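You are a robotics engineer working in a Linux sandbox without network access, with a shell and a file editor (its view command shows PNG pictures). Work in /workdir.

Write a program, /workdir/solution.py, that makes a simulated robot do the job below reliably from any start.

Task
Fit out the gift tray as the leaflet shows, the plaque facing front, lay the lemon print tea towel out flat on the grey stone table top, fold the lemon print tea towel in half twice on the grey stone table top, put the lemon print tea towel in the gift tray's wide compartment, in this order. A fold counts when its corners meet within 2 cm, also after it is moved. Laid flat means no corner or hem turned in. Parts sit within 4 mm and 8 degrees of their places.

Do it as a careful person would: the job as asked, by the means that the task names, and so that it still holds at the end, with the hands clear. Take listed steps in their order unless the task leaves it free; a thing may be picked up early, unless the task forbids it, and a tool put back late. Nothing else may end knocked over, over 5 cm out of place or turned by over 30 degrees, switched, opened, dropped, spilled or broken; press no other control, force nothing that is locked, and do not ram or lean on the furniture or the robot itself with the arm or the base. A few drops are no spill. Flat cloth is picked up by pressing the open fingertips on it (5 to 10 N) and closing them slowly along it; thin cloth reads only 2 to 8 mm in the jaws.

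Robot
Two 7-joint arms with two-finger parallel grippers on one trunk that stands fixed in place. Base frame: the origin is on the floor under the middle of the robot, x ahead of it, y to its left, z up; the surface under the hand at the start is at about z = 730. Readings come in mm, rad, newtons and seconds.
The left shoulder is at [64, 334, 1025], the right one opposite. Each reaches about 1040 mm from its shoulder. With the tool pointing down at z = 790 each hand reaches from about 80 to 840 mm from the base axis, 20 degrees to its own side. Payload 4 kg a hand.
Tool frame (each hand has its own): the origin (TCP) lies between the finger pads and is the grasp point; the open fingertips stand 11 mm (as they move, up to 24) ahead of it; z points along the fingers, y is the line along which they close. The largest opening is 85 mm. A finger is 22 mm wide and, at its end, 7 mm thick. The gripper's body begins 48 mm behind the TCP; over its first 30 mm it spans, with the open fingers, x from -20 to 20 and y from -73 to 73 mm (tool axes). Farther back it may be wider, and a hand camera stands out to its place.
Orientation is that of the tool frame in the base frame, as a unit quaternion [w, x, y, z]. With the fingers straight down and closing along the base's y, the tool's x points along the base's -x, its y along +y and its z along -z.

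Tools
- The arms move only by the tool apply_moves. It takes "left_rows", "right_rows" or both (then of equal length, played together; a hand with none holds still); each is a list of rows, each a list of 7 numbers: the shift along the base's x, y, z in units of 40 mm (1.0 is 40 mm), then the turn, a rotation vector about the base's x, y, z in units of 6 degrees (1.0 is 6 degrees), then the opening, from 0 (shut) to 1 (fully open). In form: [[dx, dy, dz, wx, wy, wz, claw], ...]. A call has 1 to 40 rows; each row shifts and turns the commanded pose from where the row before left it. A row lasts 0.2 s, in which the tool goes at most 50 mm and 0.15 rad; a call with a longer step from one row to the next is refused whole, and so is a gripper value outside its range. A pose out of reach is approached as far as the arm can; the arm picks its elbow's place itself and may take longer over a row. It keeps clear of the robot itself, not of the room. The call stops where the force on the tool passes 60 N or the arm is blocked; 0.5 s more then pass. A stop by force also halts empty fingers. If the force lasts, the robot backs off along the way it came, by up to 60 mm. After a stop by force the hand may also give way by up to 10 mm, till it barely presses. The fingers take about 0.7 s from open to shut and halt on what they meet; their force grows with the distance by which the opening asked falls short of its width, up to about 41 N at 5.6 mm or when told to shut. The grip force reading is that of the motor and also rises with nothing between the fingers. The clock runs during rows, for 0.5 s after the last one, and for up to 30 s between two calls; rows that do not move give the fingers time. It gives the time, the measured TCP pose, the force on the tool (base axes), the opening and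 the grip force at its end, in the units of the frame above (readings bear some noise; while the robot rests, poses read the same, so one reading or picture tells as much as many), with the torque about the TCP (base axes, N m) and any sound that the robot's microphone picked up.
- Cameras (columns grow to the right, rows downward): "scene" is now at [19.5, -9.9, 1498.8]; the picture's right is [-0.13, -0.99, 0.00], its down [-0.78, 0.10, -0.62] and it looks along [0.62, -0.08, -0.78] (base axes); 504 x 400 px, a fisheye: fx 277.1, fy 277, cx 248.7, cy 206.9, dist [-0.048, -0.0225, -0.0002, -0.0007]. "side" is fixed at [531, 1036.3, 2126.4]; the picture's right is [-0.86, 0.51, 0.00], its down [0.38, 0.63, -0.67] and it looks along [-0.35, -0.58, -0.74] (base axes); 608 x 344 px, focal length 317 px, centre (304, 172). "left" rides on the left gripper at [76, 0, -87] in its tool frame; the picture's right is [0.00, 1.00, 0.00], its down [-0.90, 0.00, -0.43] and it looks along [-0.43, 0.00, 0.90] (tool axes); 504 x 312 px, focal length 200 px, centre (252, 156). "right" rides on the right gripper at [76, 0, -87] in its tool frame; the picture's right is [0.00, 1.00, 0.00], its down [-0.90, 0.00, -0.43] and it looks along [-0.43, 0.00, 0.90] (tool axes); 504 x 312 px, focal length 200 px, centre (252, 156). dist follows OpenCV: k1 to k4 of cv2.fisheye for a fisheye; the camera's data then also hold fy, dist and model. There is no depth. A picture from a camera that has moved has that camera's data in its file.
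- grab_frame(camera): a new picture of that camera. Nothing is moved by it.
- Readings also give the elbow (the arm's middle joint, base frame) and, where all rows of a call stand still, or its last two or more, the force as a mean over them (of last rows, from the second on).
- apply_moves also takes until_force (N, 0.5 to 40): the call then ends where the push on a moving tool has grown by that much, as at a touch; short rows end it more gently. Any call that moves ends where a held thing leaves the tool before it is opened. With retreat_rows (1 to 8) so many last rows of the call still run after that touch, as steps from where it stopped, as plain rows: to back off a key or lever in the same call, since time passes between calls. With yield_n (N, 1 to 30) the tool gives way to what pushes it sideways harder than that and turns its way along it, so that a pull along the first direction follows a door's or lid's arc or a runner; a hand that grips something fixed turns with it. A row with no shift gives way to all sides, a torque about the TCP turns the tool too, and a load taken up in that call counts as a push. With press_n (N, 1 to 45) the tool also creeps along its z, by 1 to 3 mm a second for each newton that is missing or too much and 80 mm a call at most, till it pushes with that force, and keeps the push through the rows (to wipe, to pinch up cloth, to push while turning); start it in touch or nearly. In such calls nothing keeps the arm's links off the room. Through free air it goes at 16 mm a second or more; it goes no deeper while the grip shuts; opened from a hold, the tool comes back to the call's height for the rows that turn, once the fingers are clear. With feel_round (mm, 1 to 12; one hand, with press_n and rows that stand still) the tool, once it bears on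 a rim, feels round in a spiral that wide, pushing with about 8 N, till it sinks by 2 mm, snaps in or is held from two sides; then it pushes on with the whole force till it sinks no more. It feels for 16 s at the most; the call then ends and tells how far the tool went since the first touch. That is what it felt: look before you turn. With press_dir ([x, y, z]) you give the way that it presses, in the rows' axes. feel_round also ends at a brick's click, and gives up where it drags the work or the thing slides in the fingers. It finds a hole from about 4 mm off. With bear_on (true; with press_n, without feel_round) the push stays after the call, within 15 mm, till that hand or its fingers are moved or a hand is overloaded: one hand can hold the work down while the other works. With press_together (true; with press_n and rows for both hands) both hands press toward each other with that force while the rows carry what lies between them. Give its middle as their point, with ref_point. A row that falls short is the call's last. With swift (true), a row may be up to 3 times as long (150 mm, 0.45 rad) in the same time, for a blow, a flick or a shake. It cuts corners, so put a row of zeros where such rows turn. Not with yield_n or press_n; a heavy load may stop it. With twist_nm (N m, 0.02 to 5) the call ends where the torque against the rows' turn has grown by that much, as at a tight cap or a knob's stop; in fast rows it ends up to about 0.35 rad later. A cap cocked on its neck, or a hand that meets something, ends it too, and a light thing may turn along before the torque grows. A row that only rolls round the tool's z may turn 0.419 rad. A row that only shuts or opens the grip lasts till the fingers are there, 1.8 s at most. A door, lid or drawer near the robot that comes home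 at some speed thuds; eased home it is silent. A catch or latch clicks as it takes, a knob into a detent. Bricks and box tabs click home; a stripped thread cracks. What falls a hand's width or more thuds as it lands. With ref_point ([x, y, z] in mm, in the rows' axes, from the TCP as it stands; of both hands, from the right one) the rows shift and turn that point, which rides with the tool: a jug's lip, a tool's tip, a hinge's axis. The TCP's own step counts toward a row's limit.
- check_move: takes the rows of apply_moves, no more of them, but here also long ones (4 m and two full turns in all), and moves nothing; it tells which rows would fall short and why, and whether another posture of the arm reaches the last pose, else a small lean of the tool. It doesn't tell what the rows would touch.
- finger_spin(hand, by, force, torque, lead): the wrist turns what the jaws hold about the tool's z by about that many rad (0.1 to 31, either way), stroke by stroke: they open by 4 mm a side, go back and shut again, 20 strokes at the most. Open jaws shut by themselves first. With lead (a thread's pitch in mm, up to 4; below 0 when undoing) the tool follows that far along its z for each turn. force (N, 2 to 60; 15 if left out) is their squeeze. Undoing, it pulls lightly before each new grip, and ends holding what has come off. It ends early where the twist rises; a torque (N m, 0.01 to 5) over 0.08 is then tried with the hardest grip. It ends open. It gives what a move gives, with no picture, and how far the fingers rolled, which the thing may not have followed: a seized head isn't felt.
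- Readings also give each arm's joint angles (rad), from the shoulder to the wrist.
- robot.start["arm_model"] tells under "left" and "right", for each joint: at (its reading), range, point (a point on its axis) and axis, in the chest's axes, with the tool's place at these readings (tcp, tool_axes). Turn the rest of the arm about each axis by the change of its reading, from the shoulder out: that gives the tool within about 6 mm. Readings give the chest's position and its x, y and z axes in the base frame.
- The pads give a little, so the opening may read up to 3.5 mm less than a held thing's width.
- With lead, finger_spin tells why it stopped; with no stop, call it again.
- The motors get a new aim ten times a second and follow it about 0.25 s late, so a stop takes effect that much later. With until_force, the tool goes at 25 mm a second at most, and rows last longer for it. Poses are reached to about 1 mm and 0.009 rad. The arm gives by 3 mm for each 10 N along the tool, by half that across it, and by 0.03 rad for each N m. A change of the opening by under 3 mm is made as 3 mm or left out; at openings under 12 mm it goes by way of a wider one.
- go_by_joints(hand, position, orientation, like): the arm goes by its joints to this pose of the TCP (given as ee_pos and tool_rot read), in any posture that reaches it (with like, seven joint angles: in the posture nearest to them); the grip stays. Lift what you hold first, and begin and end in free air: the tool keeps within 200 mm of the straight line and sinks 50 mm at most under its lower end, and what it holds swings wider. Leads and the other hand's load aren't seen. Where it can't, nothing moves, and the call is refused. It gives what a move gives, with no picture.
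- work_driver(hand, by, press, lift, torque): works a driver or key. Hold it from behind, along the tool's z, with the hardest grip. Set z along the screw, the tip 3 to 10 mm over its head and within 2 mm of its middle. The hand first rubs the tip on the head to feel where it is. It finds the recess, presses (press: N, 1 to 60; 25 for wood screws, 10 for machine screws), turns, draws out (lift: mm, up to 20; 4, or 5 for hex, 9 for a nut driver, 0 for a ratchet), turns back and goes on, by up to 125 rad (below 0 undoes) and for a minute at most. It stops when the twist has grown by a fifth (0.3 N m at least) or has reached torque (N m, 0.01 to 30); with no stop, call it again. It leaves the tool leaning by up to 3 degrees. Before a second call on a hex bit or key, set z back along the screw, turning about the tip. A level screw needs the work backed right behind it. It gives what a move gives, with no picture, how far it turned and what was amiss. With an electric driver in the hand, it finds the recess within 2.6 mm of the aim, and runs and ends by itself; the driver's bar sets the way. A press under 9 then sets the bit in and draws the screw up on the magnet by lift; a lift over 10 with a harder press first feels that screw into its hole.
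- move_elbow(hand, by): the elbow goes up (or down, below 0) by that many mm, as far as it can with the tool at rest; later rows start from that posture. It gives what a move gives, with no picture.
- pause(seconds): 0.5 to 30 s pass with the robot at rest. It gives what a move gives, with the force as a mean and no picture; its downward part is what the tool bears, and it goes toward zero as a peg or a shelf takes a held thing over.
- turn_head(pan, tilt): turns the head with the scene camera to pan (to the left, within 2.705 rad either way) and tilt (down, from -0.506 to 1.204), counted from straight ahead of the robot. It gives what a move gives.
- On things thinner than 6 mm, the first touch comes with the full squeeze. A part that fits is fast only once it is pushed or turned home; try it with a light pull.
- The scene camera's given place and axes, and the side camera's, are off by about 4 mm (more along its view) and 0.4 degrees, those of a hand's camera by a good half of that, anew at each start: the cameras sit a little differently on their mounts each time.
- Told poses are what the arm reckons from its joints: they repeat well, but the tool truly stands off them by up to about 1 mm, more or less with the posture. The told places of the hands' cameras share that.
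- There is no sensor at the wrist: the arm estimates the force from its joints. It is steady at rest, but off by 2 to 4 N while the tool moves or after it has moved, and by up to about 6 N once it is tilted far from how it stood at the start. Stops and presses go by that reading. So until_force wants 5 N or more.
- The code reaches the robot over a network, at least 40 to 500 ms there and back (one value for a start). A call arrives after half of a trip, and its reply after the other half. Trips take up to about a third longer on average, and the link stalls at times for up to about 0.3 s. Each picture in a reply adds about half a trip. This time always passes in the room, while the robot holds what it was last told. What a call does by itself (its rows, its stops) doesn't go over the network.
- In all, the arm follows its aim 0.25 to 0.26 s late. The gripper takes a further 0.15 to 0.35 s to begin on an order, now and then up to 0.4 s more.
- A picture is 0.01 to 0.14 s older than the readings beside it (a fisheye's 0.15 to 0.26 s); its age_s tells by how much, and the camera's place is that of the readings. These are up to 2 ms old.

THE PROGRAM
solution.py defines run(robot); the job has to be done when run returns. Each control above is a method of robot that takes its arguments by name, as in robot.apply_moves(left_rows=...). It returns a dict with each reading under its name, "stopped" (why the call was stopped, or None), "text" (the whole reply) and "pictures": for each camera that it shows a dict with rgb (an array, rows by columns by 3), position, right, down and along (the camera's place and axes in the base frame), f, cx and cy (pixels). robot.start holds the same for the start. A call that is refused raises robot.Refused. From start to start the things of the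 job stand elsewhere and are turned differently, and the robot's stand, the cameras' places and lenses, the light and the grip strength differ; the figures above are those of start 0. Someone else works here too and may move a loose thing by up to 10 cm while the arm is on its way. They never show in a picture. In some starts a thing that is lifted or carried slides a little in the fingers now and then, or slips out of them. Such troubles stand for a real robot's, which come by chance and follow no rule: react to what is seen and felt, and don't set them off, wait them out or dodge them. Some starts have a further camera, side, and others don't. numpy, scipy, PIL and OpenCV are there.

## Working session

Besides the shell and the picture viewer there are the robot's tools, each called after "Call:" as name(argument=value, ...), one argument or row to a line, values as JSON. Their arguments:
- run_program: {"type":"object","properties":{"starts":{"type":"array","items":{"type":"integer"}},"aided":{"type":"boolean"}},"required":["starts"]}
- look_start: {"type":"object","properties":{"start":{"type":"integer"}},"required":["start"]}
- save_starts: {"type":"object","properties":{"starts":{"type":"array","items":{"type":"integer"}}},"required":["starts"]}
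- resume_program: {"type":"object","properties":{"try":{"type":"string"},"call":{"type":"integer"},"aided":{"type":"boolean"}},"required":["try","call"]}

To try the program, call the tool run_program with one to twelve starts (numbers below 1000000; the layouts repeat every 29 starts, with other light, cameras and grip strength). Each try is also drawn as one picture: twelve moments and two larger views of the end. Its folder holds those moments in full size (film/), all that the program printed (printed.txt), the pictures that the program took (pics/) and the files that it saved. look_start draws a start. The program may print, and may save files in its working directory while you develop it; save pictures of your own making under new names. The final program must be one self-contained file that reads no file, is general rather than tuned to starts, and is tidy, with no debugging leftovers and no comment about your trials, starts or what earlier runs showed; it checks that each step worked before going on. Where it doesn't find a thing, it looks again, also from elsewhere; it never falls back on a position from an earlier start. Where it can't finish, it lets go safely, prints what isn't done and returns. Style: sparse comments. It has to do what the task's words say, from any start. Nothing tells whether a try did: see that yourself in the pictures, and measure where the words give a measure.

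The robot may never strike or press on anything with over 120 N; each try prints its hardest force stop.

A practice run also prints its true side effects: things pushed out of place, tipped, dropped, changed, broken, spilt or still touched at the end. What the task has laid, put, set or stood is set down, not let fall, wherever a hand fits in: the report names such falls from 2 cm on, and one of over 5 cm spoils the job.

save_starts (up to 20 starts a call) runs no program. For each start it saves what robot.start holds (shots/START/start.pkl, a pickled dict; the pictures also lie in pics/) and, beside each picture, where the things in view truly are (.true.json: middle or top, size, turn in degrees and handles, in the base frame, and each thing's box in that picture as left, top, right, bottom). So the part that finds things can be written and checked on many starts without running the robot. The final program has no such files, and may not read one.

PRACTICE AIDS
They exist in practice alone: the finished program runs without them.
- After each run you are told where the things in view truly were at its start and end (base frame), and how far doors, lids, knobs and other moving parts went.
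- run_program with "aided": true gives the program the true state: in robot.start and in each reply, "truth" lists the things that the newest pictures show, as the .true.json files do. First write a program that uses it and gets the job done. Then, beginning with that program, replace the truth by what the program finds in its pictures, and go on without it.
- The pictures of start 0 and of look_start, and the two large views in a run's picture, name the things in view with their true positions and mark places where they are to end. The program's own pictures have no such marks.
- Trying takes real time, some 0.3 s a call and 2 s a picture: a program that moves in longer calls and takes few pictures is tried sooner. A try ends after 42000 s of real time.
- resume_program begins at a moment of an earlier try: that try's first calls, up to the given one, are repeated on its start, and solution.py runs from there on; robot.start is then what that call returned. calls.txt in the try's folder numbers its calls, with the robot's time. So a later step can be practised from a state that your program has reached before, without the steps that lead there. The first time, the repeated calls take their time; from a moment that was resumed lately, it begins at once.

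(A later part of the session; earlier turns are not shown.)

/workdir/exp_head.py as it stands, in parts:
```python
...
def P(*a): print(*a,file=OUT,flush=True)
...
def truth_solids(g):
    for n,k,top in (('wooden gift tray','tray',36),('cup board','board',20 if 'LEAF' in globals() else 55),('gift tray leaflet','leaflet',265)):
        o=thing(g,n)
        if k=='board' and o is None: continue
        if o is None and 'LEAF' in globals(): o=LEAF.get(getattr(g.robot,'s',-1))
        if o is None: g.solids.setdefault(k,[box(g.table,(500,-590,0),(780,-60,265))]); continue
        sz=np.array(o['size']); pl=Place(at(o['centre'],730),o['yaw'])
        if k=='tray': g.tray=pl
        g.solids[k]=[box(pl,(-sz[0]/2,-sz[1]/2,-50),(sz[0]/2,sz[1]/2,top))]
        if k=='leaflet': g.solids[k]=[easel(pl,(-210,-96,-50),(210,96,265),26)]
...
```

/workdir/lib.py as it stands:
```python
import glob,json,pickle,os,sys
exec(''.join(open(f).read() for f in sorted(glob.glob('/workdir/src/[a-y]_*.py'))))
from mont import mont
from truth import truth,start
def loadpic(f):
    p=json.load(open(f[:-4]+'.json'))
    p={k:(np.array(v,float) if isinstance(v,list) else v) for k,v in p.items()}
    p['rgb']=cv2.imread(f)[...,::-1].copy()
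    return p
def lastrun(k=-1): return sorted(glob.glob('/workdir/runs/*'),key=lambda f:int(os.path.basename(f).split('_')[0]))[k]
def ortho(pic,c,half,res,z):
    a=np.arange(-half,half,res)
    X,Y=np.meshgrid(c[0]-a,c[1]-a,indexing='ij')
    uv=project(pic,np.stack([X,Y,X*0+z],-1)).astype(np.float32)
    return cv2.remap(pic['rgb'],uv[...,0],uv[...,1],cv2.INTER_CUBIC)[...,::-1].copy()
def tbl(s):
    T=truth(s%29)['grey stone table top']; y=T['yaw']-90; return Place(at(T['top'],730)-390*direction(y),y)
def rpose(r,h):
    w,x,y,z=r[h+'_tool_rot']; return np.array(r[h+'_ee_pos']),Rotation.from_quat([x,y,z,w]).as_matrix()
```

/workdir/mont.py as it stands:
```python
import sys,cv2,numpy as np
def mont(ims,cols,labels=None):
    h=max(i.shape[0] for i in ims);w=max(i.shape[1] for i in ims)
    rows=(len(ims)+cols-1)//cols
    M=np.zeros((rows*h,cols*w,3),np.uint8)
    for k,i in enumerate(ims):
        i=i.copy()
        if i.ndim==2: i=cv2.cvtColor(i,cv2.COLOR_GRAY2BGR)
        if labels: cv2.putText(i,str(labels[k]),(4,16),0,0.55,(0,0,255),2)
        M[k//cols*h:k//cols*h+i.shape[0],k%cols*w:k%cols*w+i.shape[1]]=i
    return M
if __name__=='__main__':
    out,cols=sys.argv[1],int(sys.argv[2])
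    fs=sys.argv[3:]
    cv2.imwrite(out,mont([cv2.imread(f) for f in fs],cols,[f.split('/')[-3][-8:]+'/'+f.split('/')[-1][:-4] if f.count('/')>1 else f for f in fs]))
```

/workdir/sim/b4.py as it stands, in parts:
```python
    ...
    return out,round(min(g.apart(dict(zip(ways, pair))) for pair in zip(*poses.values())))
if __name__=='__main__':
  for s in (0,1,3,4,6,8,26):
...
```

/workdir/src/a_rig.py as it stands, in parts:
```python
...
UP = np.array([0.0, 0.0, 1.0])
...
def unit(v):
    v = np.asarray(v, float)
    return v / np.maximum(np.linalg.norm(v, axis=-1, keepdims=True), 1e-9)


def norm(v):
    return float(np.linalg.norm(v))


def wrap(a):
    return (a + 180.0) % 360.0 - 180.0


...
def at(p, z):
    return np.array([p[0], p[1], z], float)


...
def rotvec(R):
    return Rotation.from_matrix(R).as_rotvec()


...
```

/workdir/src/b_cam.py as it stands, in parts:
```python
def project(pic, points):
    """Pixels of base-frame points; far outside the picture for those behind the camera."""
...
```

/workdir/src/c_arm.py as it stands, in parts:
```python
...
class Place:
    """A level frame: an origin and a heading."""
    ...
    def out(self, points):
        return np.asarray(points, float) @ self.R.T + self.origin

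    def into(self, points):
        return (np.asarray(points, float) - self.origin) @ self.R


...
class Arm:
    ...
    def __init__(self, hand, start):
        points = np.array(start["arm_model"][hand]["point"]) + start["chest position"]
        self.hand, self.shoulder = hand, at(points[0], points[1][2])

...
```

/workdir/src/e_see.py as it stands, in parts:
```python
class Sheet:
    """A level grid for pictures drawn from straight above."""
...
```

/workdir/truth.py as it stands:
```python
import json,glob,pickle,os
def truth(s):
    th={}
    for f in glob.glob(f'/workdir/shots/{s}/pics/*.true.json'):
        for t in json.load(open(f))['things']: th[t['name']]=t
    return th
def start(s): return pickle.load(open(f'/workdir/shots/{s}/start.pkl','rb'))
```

View /workdir/v/a.png

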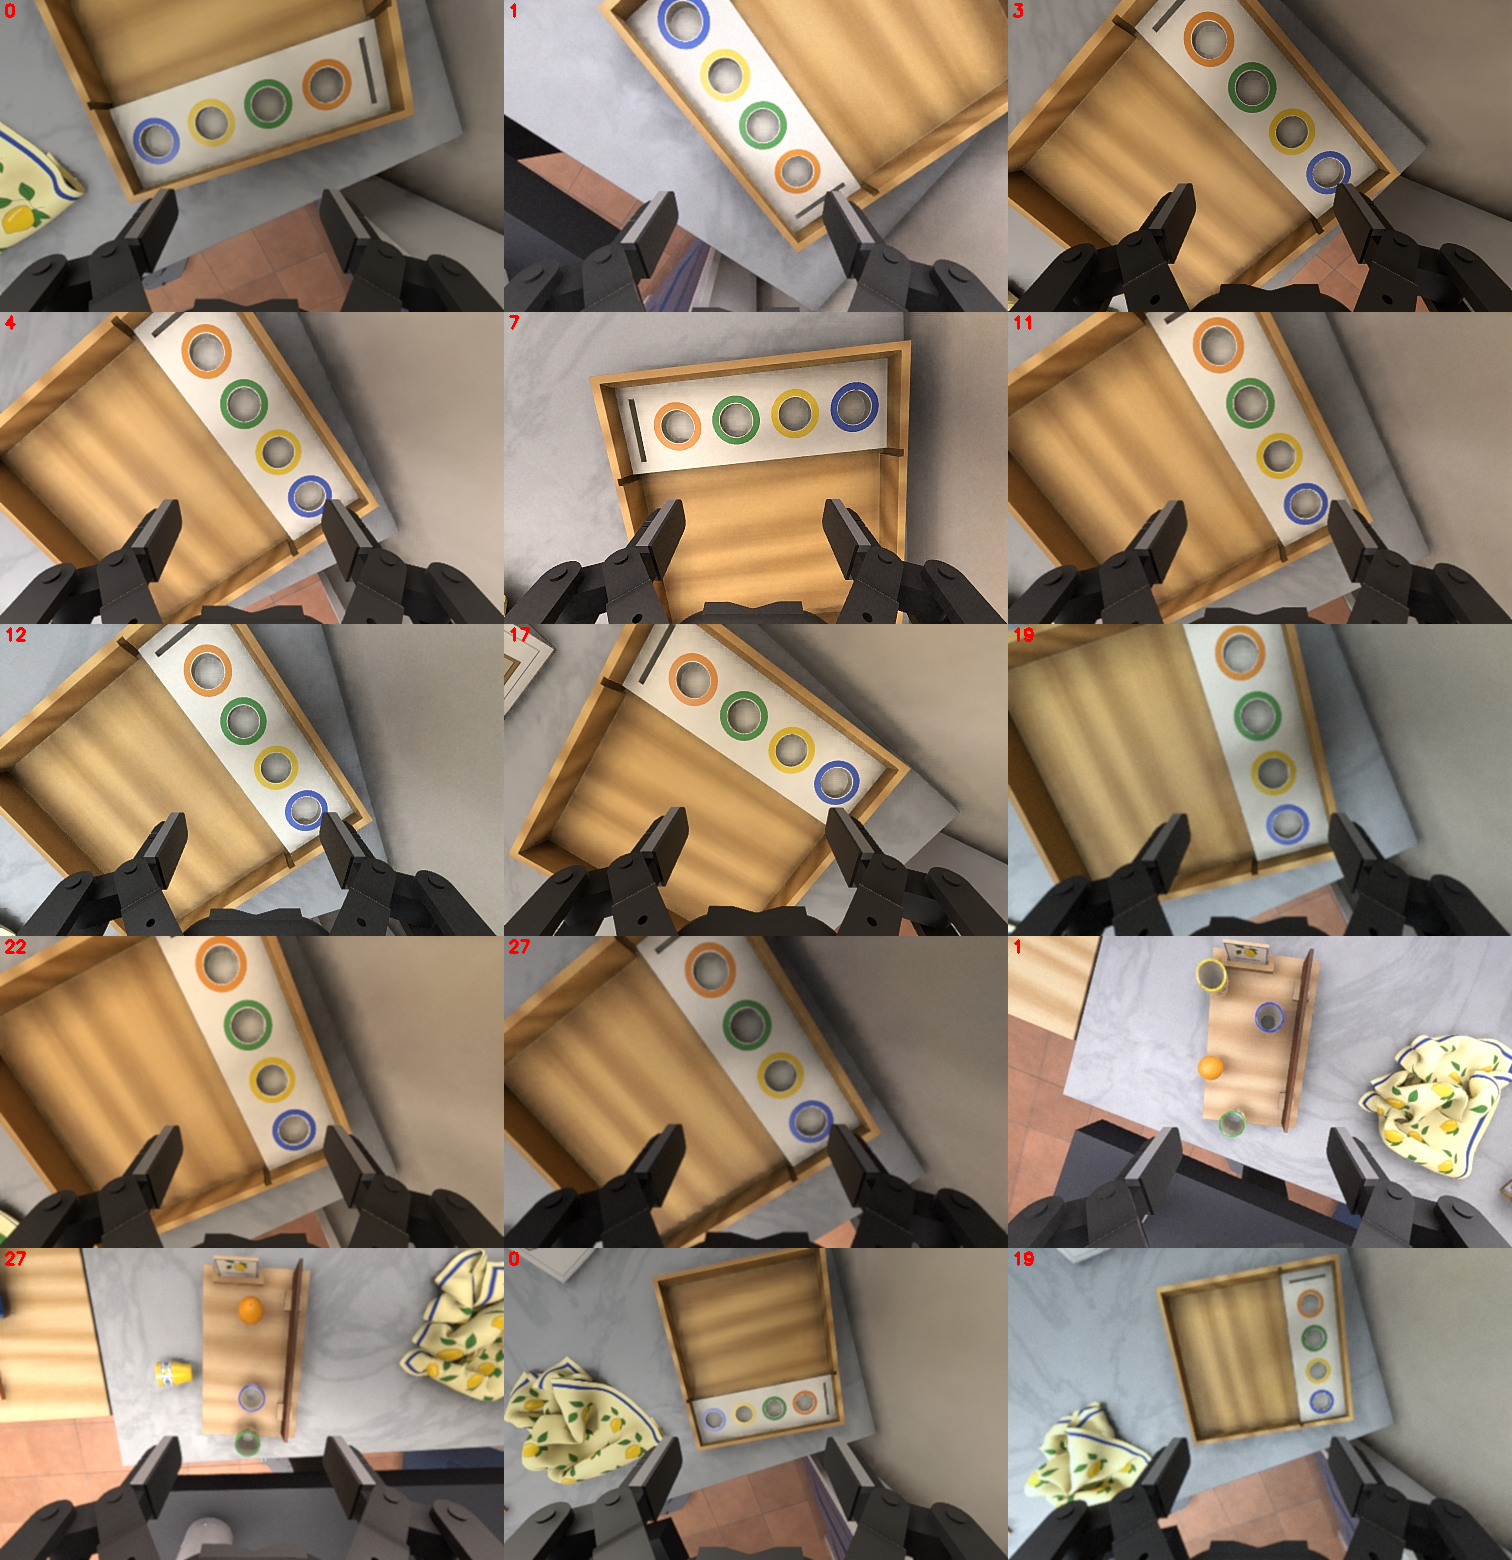

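```bash
cd /workdir && cat > t4.py <<'E'
from lib import *
def warp(pic,pl,lo,hi,res,z):
    sh=Sheet(pl,lo,hi,res); uv=project(pic,sh.points+z*UP).astype(np.float32); return cv2.remap(pic['rgb'],uv[...,0],uv[...,1],cv2.INTER_CUBIC)
def edge_px(pic,c):
    for it in range(3):
        a=np.radians(np.arange(0,360,6)); r=np.arange(20,30,.25); P=c+r[None,:,None]*np.c_[np.cos(a),np.sin(a),0*a][:,None]
        uv=project(pic,P).astype(np.float32); v=cv2.remap(pic['rgb'].astype(np.float32),uv[...,0],uv[...,1],cv2.INTER_CUBIC).min(-1)
        d=ndimage.gaussian_filter1d(v,3,axis=1,order=1); k=d.argmax(1); E=P[np.arange(60),k]
        f=least_squares(lambda x:np.linalg.norm(E[:,:2]-x[:2],axis=1)-x[2],[*c[:2],24],loss='cauchy',f_scale=.4); c=at(f.x,c[2])
    return c,f.x[2]
if __name__=='__main__':
  ims=[];A=[]
  for s in (0,1,3,4,7,11,12,17,19,22,27):
    fs=sorted(glob.glob(f'keep/012_start{s}/*_right.png')); o=truth(s)['wooden gift tray']; pl=Place(at(o['centre'],730),o['yaw'])
    pics=[loadpic(f) for f in fs[1:3]]; ims.append(warp(pics[1],pl,(40,-145),(160,145),.4,20)[...,::-1].copy()); row=[]
    for y in (-97,-40,17,74):
        cs=[edge_px(p,pl.out([98,y,20])) for p in pics]
        M=sum(np.eye(3)-np.outer(*[unit(c-p['position'])]*2) for (c,_),p in zip(cs,pics)); b=sum((np.eye(3)-np.outer(*[unit(c-p['position'])]*2))@p['position'] for (c,_),p in zip(cs,pics))
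        row.append([*pl.into(cs[0][0])[:2],cs[0][1],*pl.into(cs[1][0])[:2],cs[1][1]])
    row=np.array(row); A.append(row); H=[p['position'][2]-750 for p in pics]; L=[row[3,1]-row[0,1],row[3,4]-row[0,4]]
    dz=(L[1]-L[0])/(L[1]/H[1]-L[0]/H[0]); print(s,pics[1]['f'],np.round(L,1),'z %.1f'%(750+dz),'len %.1f'%(L[0]*(1-dz/H[0])),np.diff(row[:,4]).round(1))
  print(np.median(A,0).round(1)); print(np.std(A,0).round(1))
  cv2.imwrite('v/a.png',mont(ims[:8],2))
E
python t4.py
```

```text
0 200.2 [174.6 175.3] z 751.9 len 173.7 [58.5 58.5 58.4]
1 200.2 [170.2 170. ] z 749.4 len 170.5 [51.9 59.  59. ]
3 200.2 [168.5 173.2] z 761.4 len 163.2 [57.  57.1 59.1]
4 200.2 [173.9 173.6] z 749.2 len 174.3 [57.7 57.8 58. ]
7 200.2 [172.7 171.7] z 747.4 len 174.0 [57.  57.3 57.4]
11 200.2 [174.  174.3] z 750.8 len 173.6 [58.  58.1 58.2]
12 200.2 [170.5 167.7] z 742.4 len 174.0 [55.9 56.  55.9]
17 200.2 [172.8 171.2] z 745.9 len 174.7 [57.2 57.1 56.9]
19 200.2 [173.1 171.8] z 746.6 len 174.7 [57.2 57.4 57.2]
22 200.2 [174.6 174.9] z 750.8 len 174.2 [58.2 58.3 58.4]
27 200.2 [174.6 174.5] z 749.7 len 174.7 [58.3 58.2 58. ]
[[100.  -97.2  22.7 100.2 -98.1  22.9]
 [101.3 -40.1  22.9 101.7 -40.3  23. ]
 [101.   17.6  23.  101.5  17.4  23.2]
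 [100.8  75.3  23.  101.9  75.5  23.1]]
[[2.3 2.  0.3 1.9 1.8 0.3]
 [2.1 1.8 0.5 1.7 1.2 0.3]
 [2.  1.9 0.3 2.1 1.4 0.4]
 [2.1 2.  0.3 1.4 2.1 0.3]]
```

View /workdir/v/a.png

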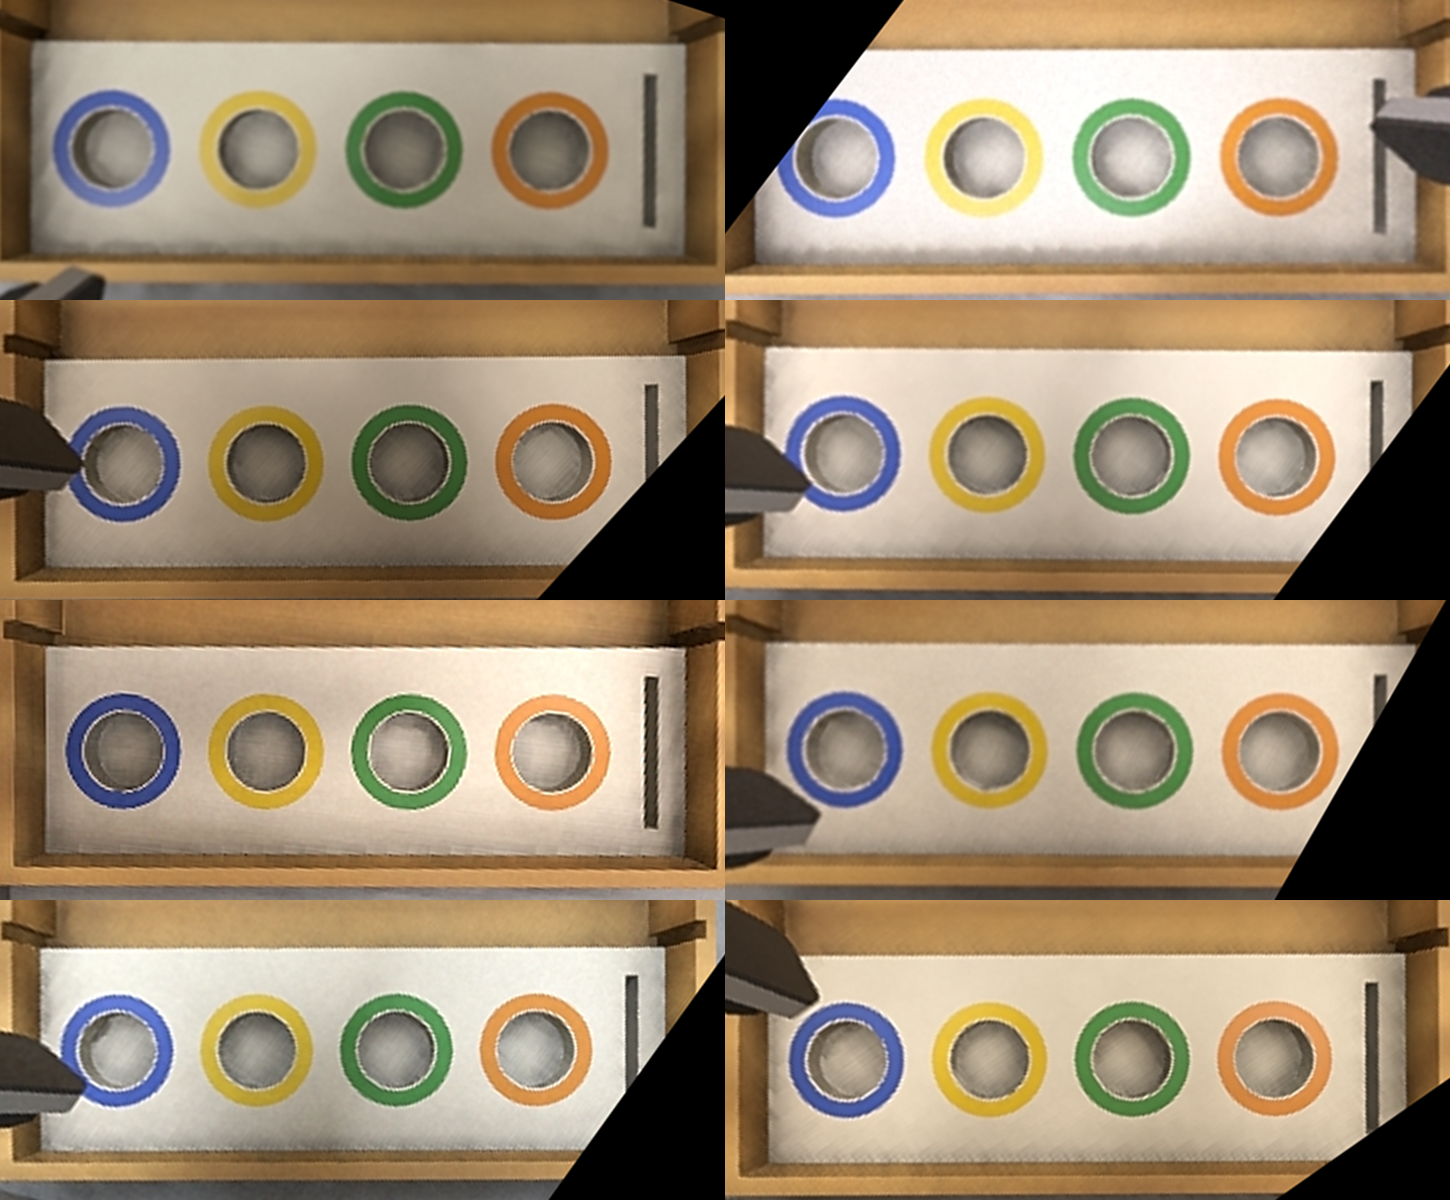

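```bash
cd /workdir && cat > t5.py <<'E'
from t4 import *
ims=[];lab=[]
def add(pic,o,s,z):
    pl=Place(at(o['centre'],730),o['yaw']); uv=project(pic,np.array(o['centre']))
    if 20<uv[0]<484 and 20<uv[1]<200: ims.append(warp(pic,pl,(-45,-45),(45,45),.375,z)[...,::-1].copy()); lab.append(f"{s} {o['name'][:3]} {o.get('tilt')}"); return True
for s in range(29):
    T=truth(s); tb=tbl(s)
    for n,o in T.items():
        if ('gift cup' in n or 'candle' in n) and o['centre'][2]<760:
            print(s,n[:6],tb.into(o['centre']).round(),o['size'],o['yaw'],o.get('tilt'),end=' | ')
            add(loadpic(f'shots/{s}/pics/000_left.png'),o,s,19)
pic=loadpic(sorted(glob.glob('keep/012_start27/*_right.png'))[3])
for n in ('yellow gift cup','blue gift cup','green gift cup','citrus candle','gift plaque'): add(pic,truth(27)[n],27,19 if 'yel' in n else 55)
for f in ('085','142'):
  pic=loadpic(f'runs/012_start1/pics/{f}_right.png')
  for n in ('yellow gift cup','blue gift cup','green gift cup','citrus candle'): add(pic,truth(1)[n],1,35)
cv2.imwrite('v/a.png',mont(ims,6,lab)); print(truth(1)['blue gift cup'],truth(1)['citrus candle'],truth(1)['gift plaque'],truth(1)['cup board'],truth(1)['tray divider'])
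E
python t5.py
```

```text
0 green  [179. 469.  19.] [41.0, 40.0, 52.0] -119.0 79 | 2 yellow [222. 465.  19.] [41.0, 40.0, 52.0] -6.0 79 | 7 yellow [168. 460.  19.] [41.0, 40.0, 52.0] -135.0 79 | 7 green  [ 40. 447.  19.] [41.0, 40.0, 52.0] -33.0 79 | 9 green  [211. 448.  19.] [41.0, 40.0, 52.0] -165.0 78 | 10 yellow [172. 452.  19.] [41.0, 40.0, 52.0] 7.0 79 | 11 yellow [ 33. 424.  26.] [41.0, 40.0, 52.0] -165.0 0 | 12 citrus [260. 462.  18.] [39.0, 39.0, 53.0] 177.0 94 | 15 yellow [ 87. 476.  19.] [41.0, 40.0, 52.0] 163.0 78 | 15 green  [199. 450.  19.] [41.0, 40.0, 52.0] -25.0 78 | 17 yellow [119. 472.  19.] [41.0, 40.0, 52.0] -18.0 79 | 18 blue g [ 54. 471.  19.] [41.0, 40.0, 52.0] 1.0 79 | 18 citrus [302. 469.  19.] [39.0, 39.0, 53.0] -158.0 84 | 19 green  [103. 475.  19.] [41.0, 40.0, 52.0] -153.0 78 | 21 green  [ 55. 469.  19.] [41.0, 40.0, 52.0] -179.0 79 | 24 blue g [251. 473.  19.] [41.0, 40.0, 52.0] 145.0 79 | 24 yellow [167. 478.  19.] [41.0, 40.0, 52.0] -161.0 79 | 25 yellow [155. 454.  19.] [41.0, 40.0, 52.0] 173.0 78 | 27 yellow [161. 467.  19.] [41.0, 40.0, 52.0] -2.0 78 | 28 green  [109. 469.  19.] [41.0, 40.0, 52.0] -172.0 78 | {'name': 'blue gift cup', 'centre': [479.0, 233.0, 764.0], 'size': [41.0, 40.0, 52.0], 'yaw': 126.0, 'tilt': 0, 'foot_top_z': [738.0, 790.0], 'box': [262, 82, 290, 111]} {'name': 'citrus candle', 'centre': [374.0, 284.0, 764.0], 'size': [39.0, 39.0, 53.0], 'yaw': -24.0, 'tilt': 0, 'foot_top_z': [738.0, 791.0], 'box': [300, 0, 331, 32]} {'name': 'gift plaque', 'centre': [546.0, 300.0, 768.0], 'size': [60.0, 4.0, 60.0], 'yaw': -71.0, 'tilt': 0, 'foot_top_z': [738.0, 798.0], 'box': [292, 125, 336, 148]} {'name': 'cup board', 'centre': [440.0, 233.0, 740.0], 'size': [170.0, 280.0, 20.0], 'yaw': -71.0, 'tilt': 0, 'foot_top_z': [730.0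, 750.0], 'box': [193, 0, 339, 156]} {'name': 'tray divider', 'centre': [460.0, 176.0, 761.0], 'size': [6.0, 266.0, 46.0], 'yaw': -71.0, 'tilt': 0, 'foot_top_z': [738.0, 784.0], 'box': [206, 0, 267, 160]}
```

View /workdir/v/a.png

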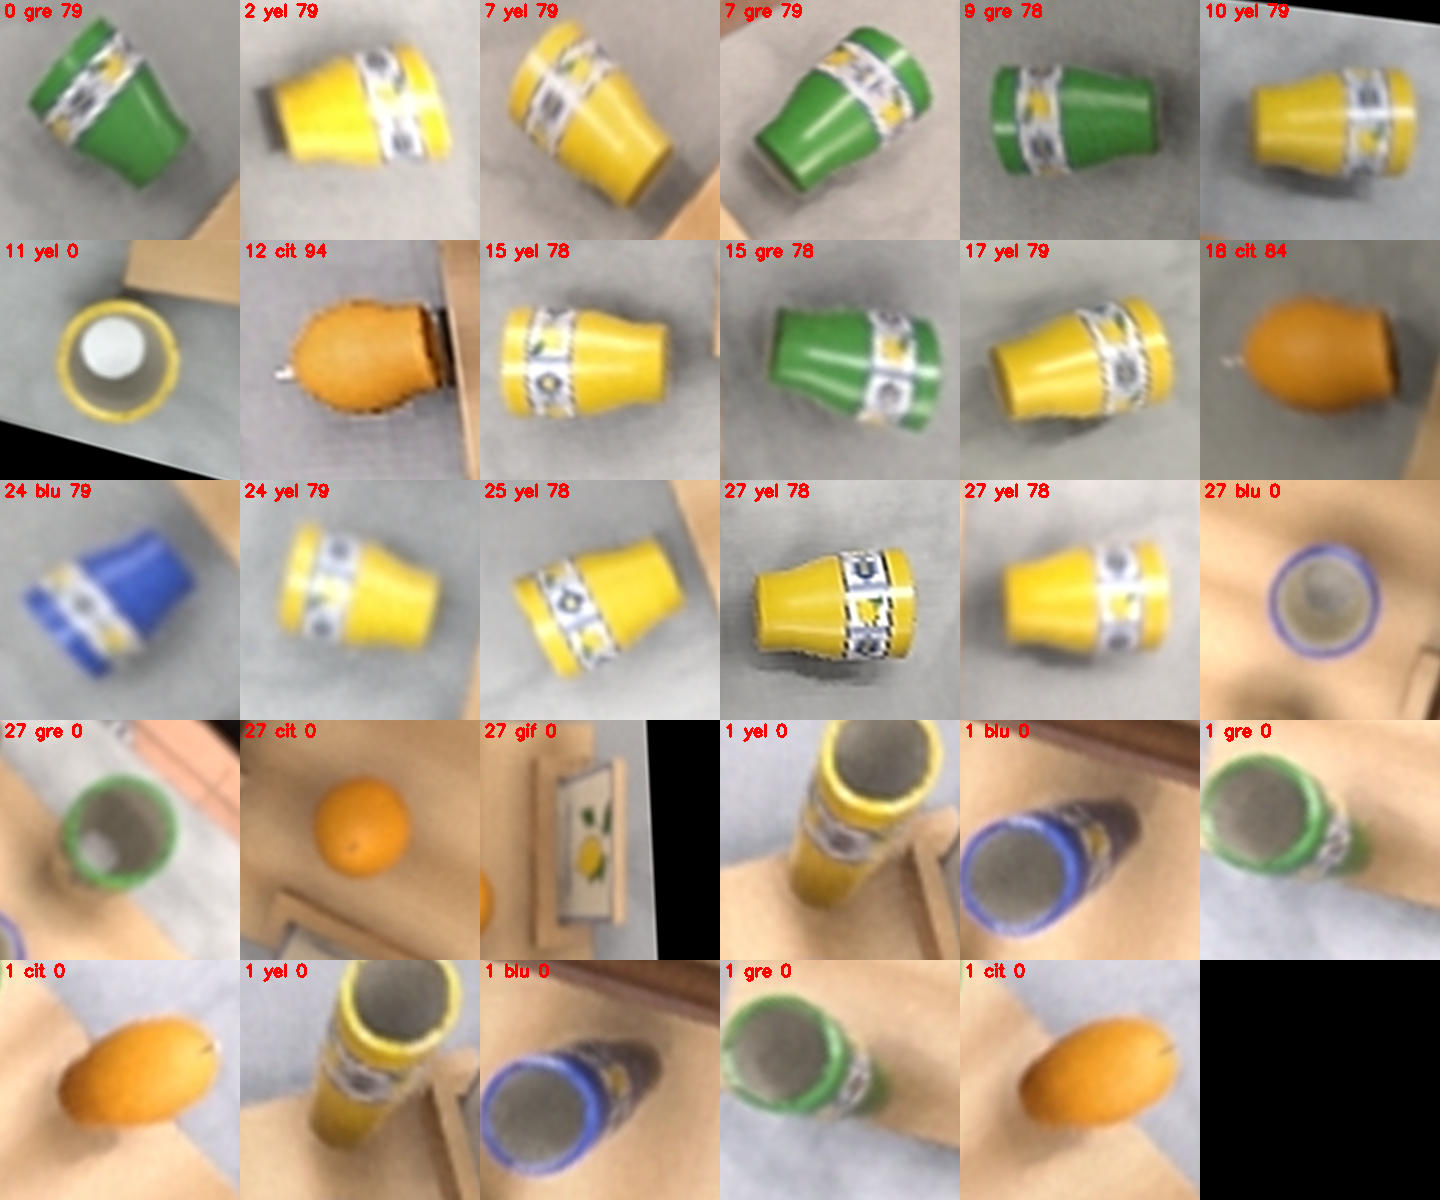

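```bash
cd /workdir && cat keep/012_start1/012_right.json; cat > t3.py <<'E'
from lib import *
st=start(1); print({k:v for k,v in st['pictures']['right'].items() if k!='rgb'})
E=[]
for s in (0,1,3,4,7,11,12,17,19,22,27):
    L=pickle.load(open(f'runs/012_start{s}/log.pkl','rb')); p,R=rpose(start(s),'right')
    for n,a,r,_ in L[:14]:
        if 'right_rows' in a:
            for row in a['right_rows']: p=p+np.array(row[:3])*40; R=Rotation.from_rotvec(np.radians(row[3:6])*6).as_matrix()@R
            q,S=rpose(r,'right'); E.append([s,*(q-p),*np.degrees(rotvec(S@R.T))])
E=np.array(E); print(E[:14].round(2)); print(E.std(0).round(2))
sh=np.array([60,-330,0]); sl=np.array([60,330,0])
for s in range(29):
    T=truth(s); tb=tbl(s); o=T['wooden gift tray']; pl=Place(at(o['centre'],730),o['yaw']); d=lambda p,sh=sh:round(norm((np.array(p)-sh)[:2]))
    print(s,'yaw',round(wrap(pl.yaw-tb.yaw)),'wall',[round(tb.into(pl.out([101,y,0]))[1]+590) for y in (-98,116)],'seat',[d(pl.out([101,y,0])) for y in (-98,116)],'plq',d(T['gift plaque']['centre']) if 'gift plaque' in T else None,'max',max(d(o['centre']) for n,o in T.items() if 'gift cup' in n or 'candle' in n),end=' || ' if s%2==0 else '\n')
E
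python t3.py
```

```text
{"position": [405.7, -472.7, 949.9], "right": [0.6243, -0.7813, -0.0002], "down": [-0.7685, -0.6141, 0.1798], "along": [-0.1406, -0.1121, -0.9837], "f": 200.2, "cx": 252.0, "cy": 156.0, "age_s": 0.037}{'position': array([ 425.5, -210.1, 1095. ]), 'right': array([0.0017, 1.    , 0.0015]), 'down': array([ 0.9017, -0.0022,  0.4324]), 'along': array([ 4.324e-01,  7.000e-04, -9.017e-01]), 'f': 200.2, 'cx': 252.0, 'cy': 156.0, 'age_s': 0.02}
[[ 0.   -0.26  0.67 -0.6  -0.23  0.04  0.19]
 [ 0.   -0.11  0.44 -0.82  0.19  0.07 -0.09]
 [ 0.   -0.27  1.01 -0.39 -0.04  0.18 -0.16]
 [ 1.   -1.07 -0.23 -0.1  -0.23  0.04 -0.28]
 [ 1.   -1.71 -0.03  0.28 -0.19 -0.01 -0.17]
 [ 1.   -1.25  0.2  -0.39  0.11 -0.07 -0.18]
 [ 1.   -1.32 -0.27  0.86 -0.04  0.14 -0.23]
 [ 1.   -2.08 -0.39  1.16 -0.03 -0.17 -0.11]
 [ 3.   -1.27  0.87  0.2   0.07 -0.25 -0.04]
 [ 3.   -0.85  1.2  -0.52 -0.02  0.17 -0.17]
 [ 3.   -0.48  1.7   0.01  0.05  0.26 -0.13]
 [ 4.   -0.17 -0.03  0.3   0.02  0.11  0.08]
 [ 4.   -1.05 -0.44  1.28 -0.06  0.02  0.09]
 [ 4.   -0.48  0.14  1.5  -0.13 -0.18  0.2 ]]
[9.49 0.61 0.83 0.71 0.14 0.14 0.15]
0 yaw 172 wall [286, 74] seat [465, 625] plq 586 max 561 || 1 yaw 163 wall [299, 94] seat [377, 407] plq 796 max 788
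2 yaw -131 wall [183, 43] seat [479, 683] plq 553 max 572 || 3 yaw -96 wall [84, 62] seat [479, 636] plq 690 max 668
4 yaw -83 wall [68, 94] seat [675, 759] plq 531 max 480 || 5 yaw -101 wall [127, 86] seat [527, 690] plq 562 max 534
6 yaw -78 wall [78, 123] seat [453, 608] plq 763 max 727 || 7 yaw -2 wall [54, 268] seat [668, 545] plq 620 max 611
8 yaw -87 wall [64, 75] seat [448, 624] plq 816 max 780 || 9 yaw -166 wall [245, 37] seat [247, 405] plq 763 max 796
10 yaw 177 wall [263, 49] seat [303, 395] plq 786 max 792 || 11 yaw -89 wall [94, 98] seat [678, 787] plq 558 max 421
12 yaw -75 wall [70, 125] seat [627, 717] plq 602 max 627 || 13 yaw -97 wall [109, 82] seat [393, 590] plq 819 max 783
14 yaw -84 wall [75, 98] seat [479, 601] plq 680 max 659 || 15 yaw -100 wall [111, 73] seat [516, 669] plq 578 max 591
16 yaw 171 wall [285, 73] seat [406, 526] plq 695 max 605 || 17 yaw -86 wall [62, 77] seat [531, 654] plq 612 max 597
18 yaw -86 wall [76, 91] seat [500, 666] plq 738 max 811 || 19 yaw -101 wall [117, 76] seat [629, 777] plq 574 max 535
20 yaw -86 wall [75, 90] seat [535, 649] plq 642 max 627 || 21 yaw -10 wall [68, 279] seat [516, 498] plq 787 max 784
22 yaw -93 wall [78, 67] seat [616, 741] plq 553 max 509 || 23 yaw -86 wall [59, 74] seat [513, 692] plq 780 max 765
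24 yaw -94 wall [93, 78] seat [623, 737] plq 547 max 567 || 25 yaw -88 wall [99, 106] seat [653, 775] plq 554 max 511
26 yaw -85 wall [87, 105] seat [653, 752] plq 537 max 492 || 27 yaw -92 wall [67, 59] seat [445, 621] plq 752 max 767
28 yaw -103 wall [128, 79] seat [323, 532] plq 809 max 819 || 
```

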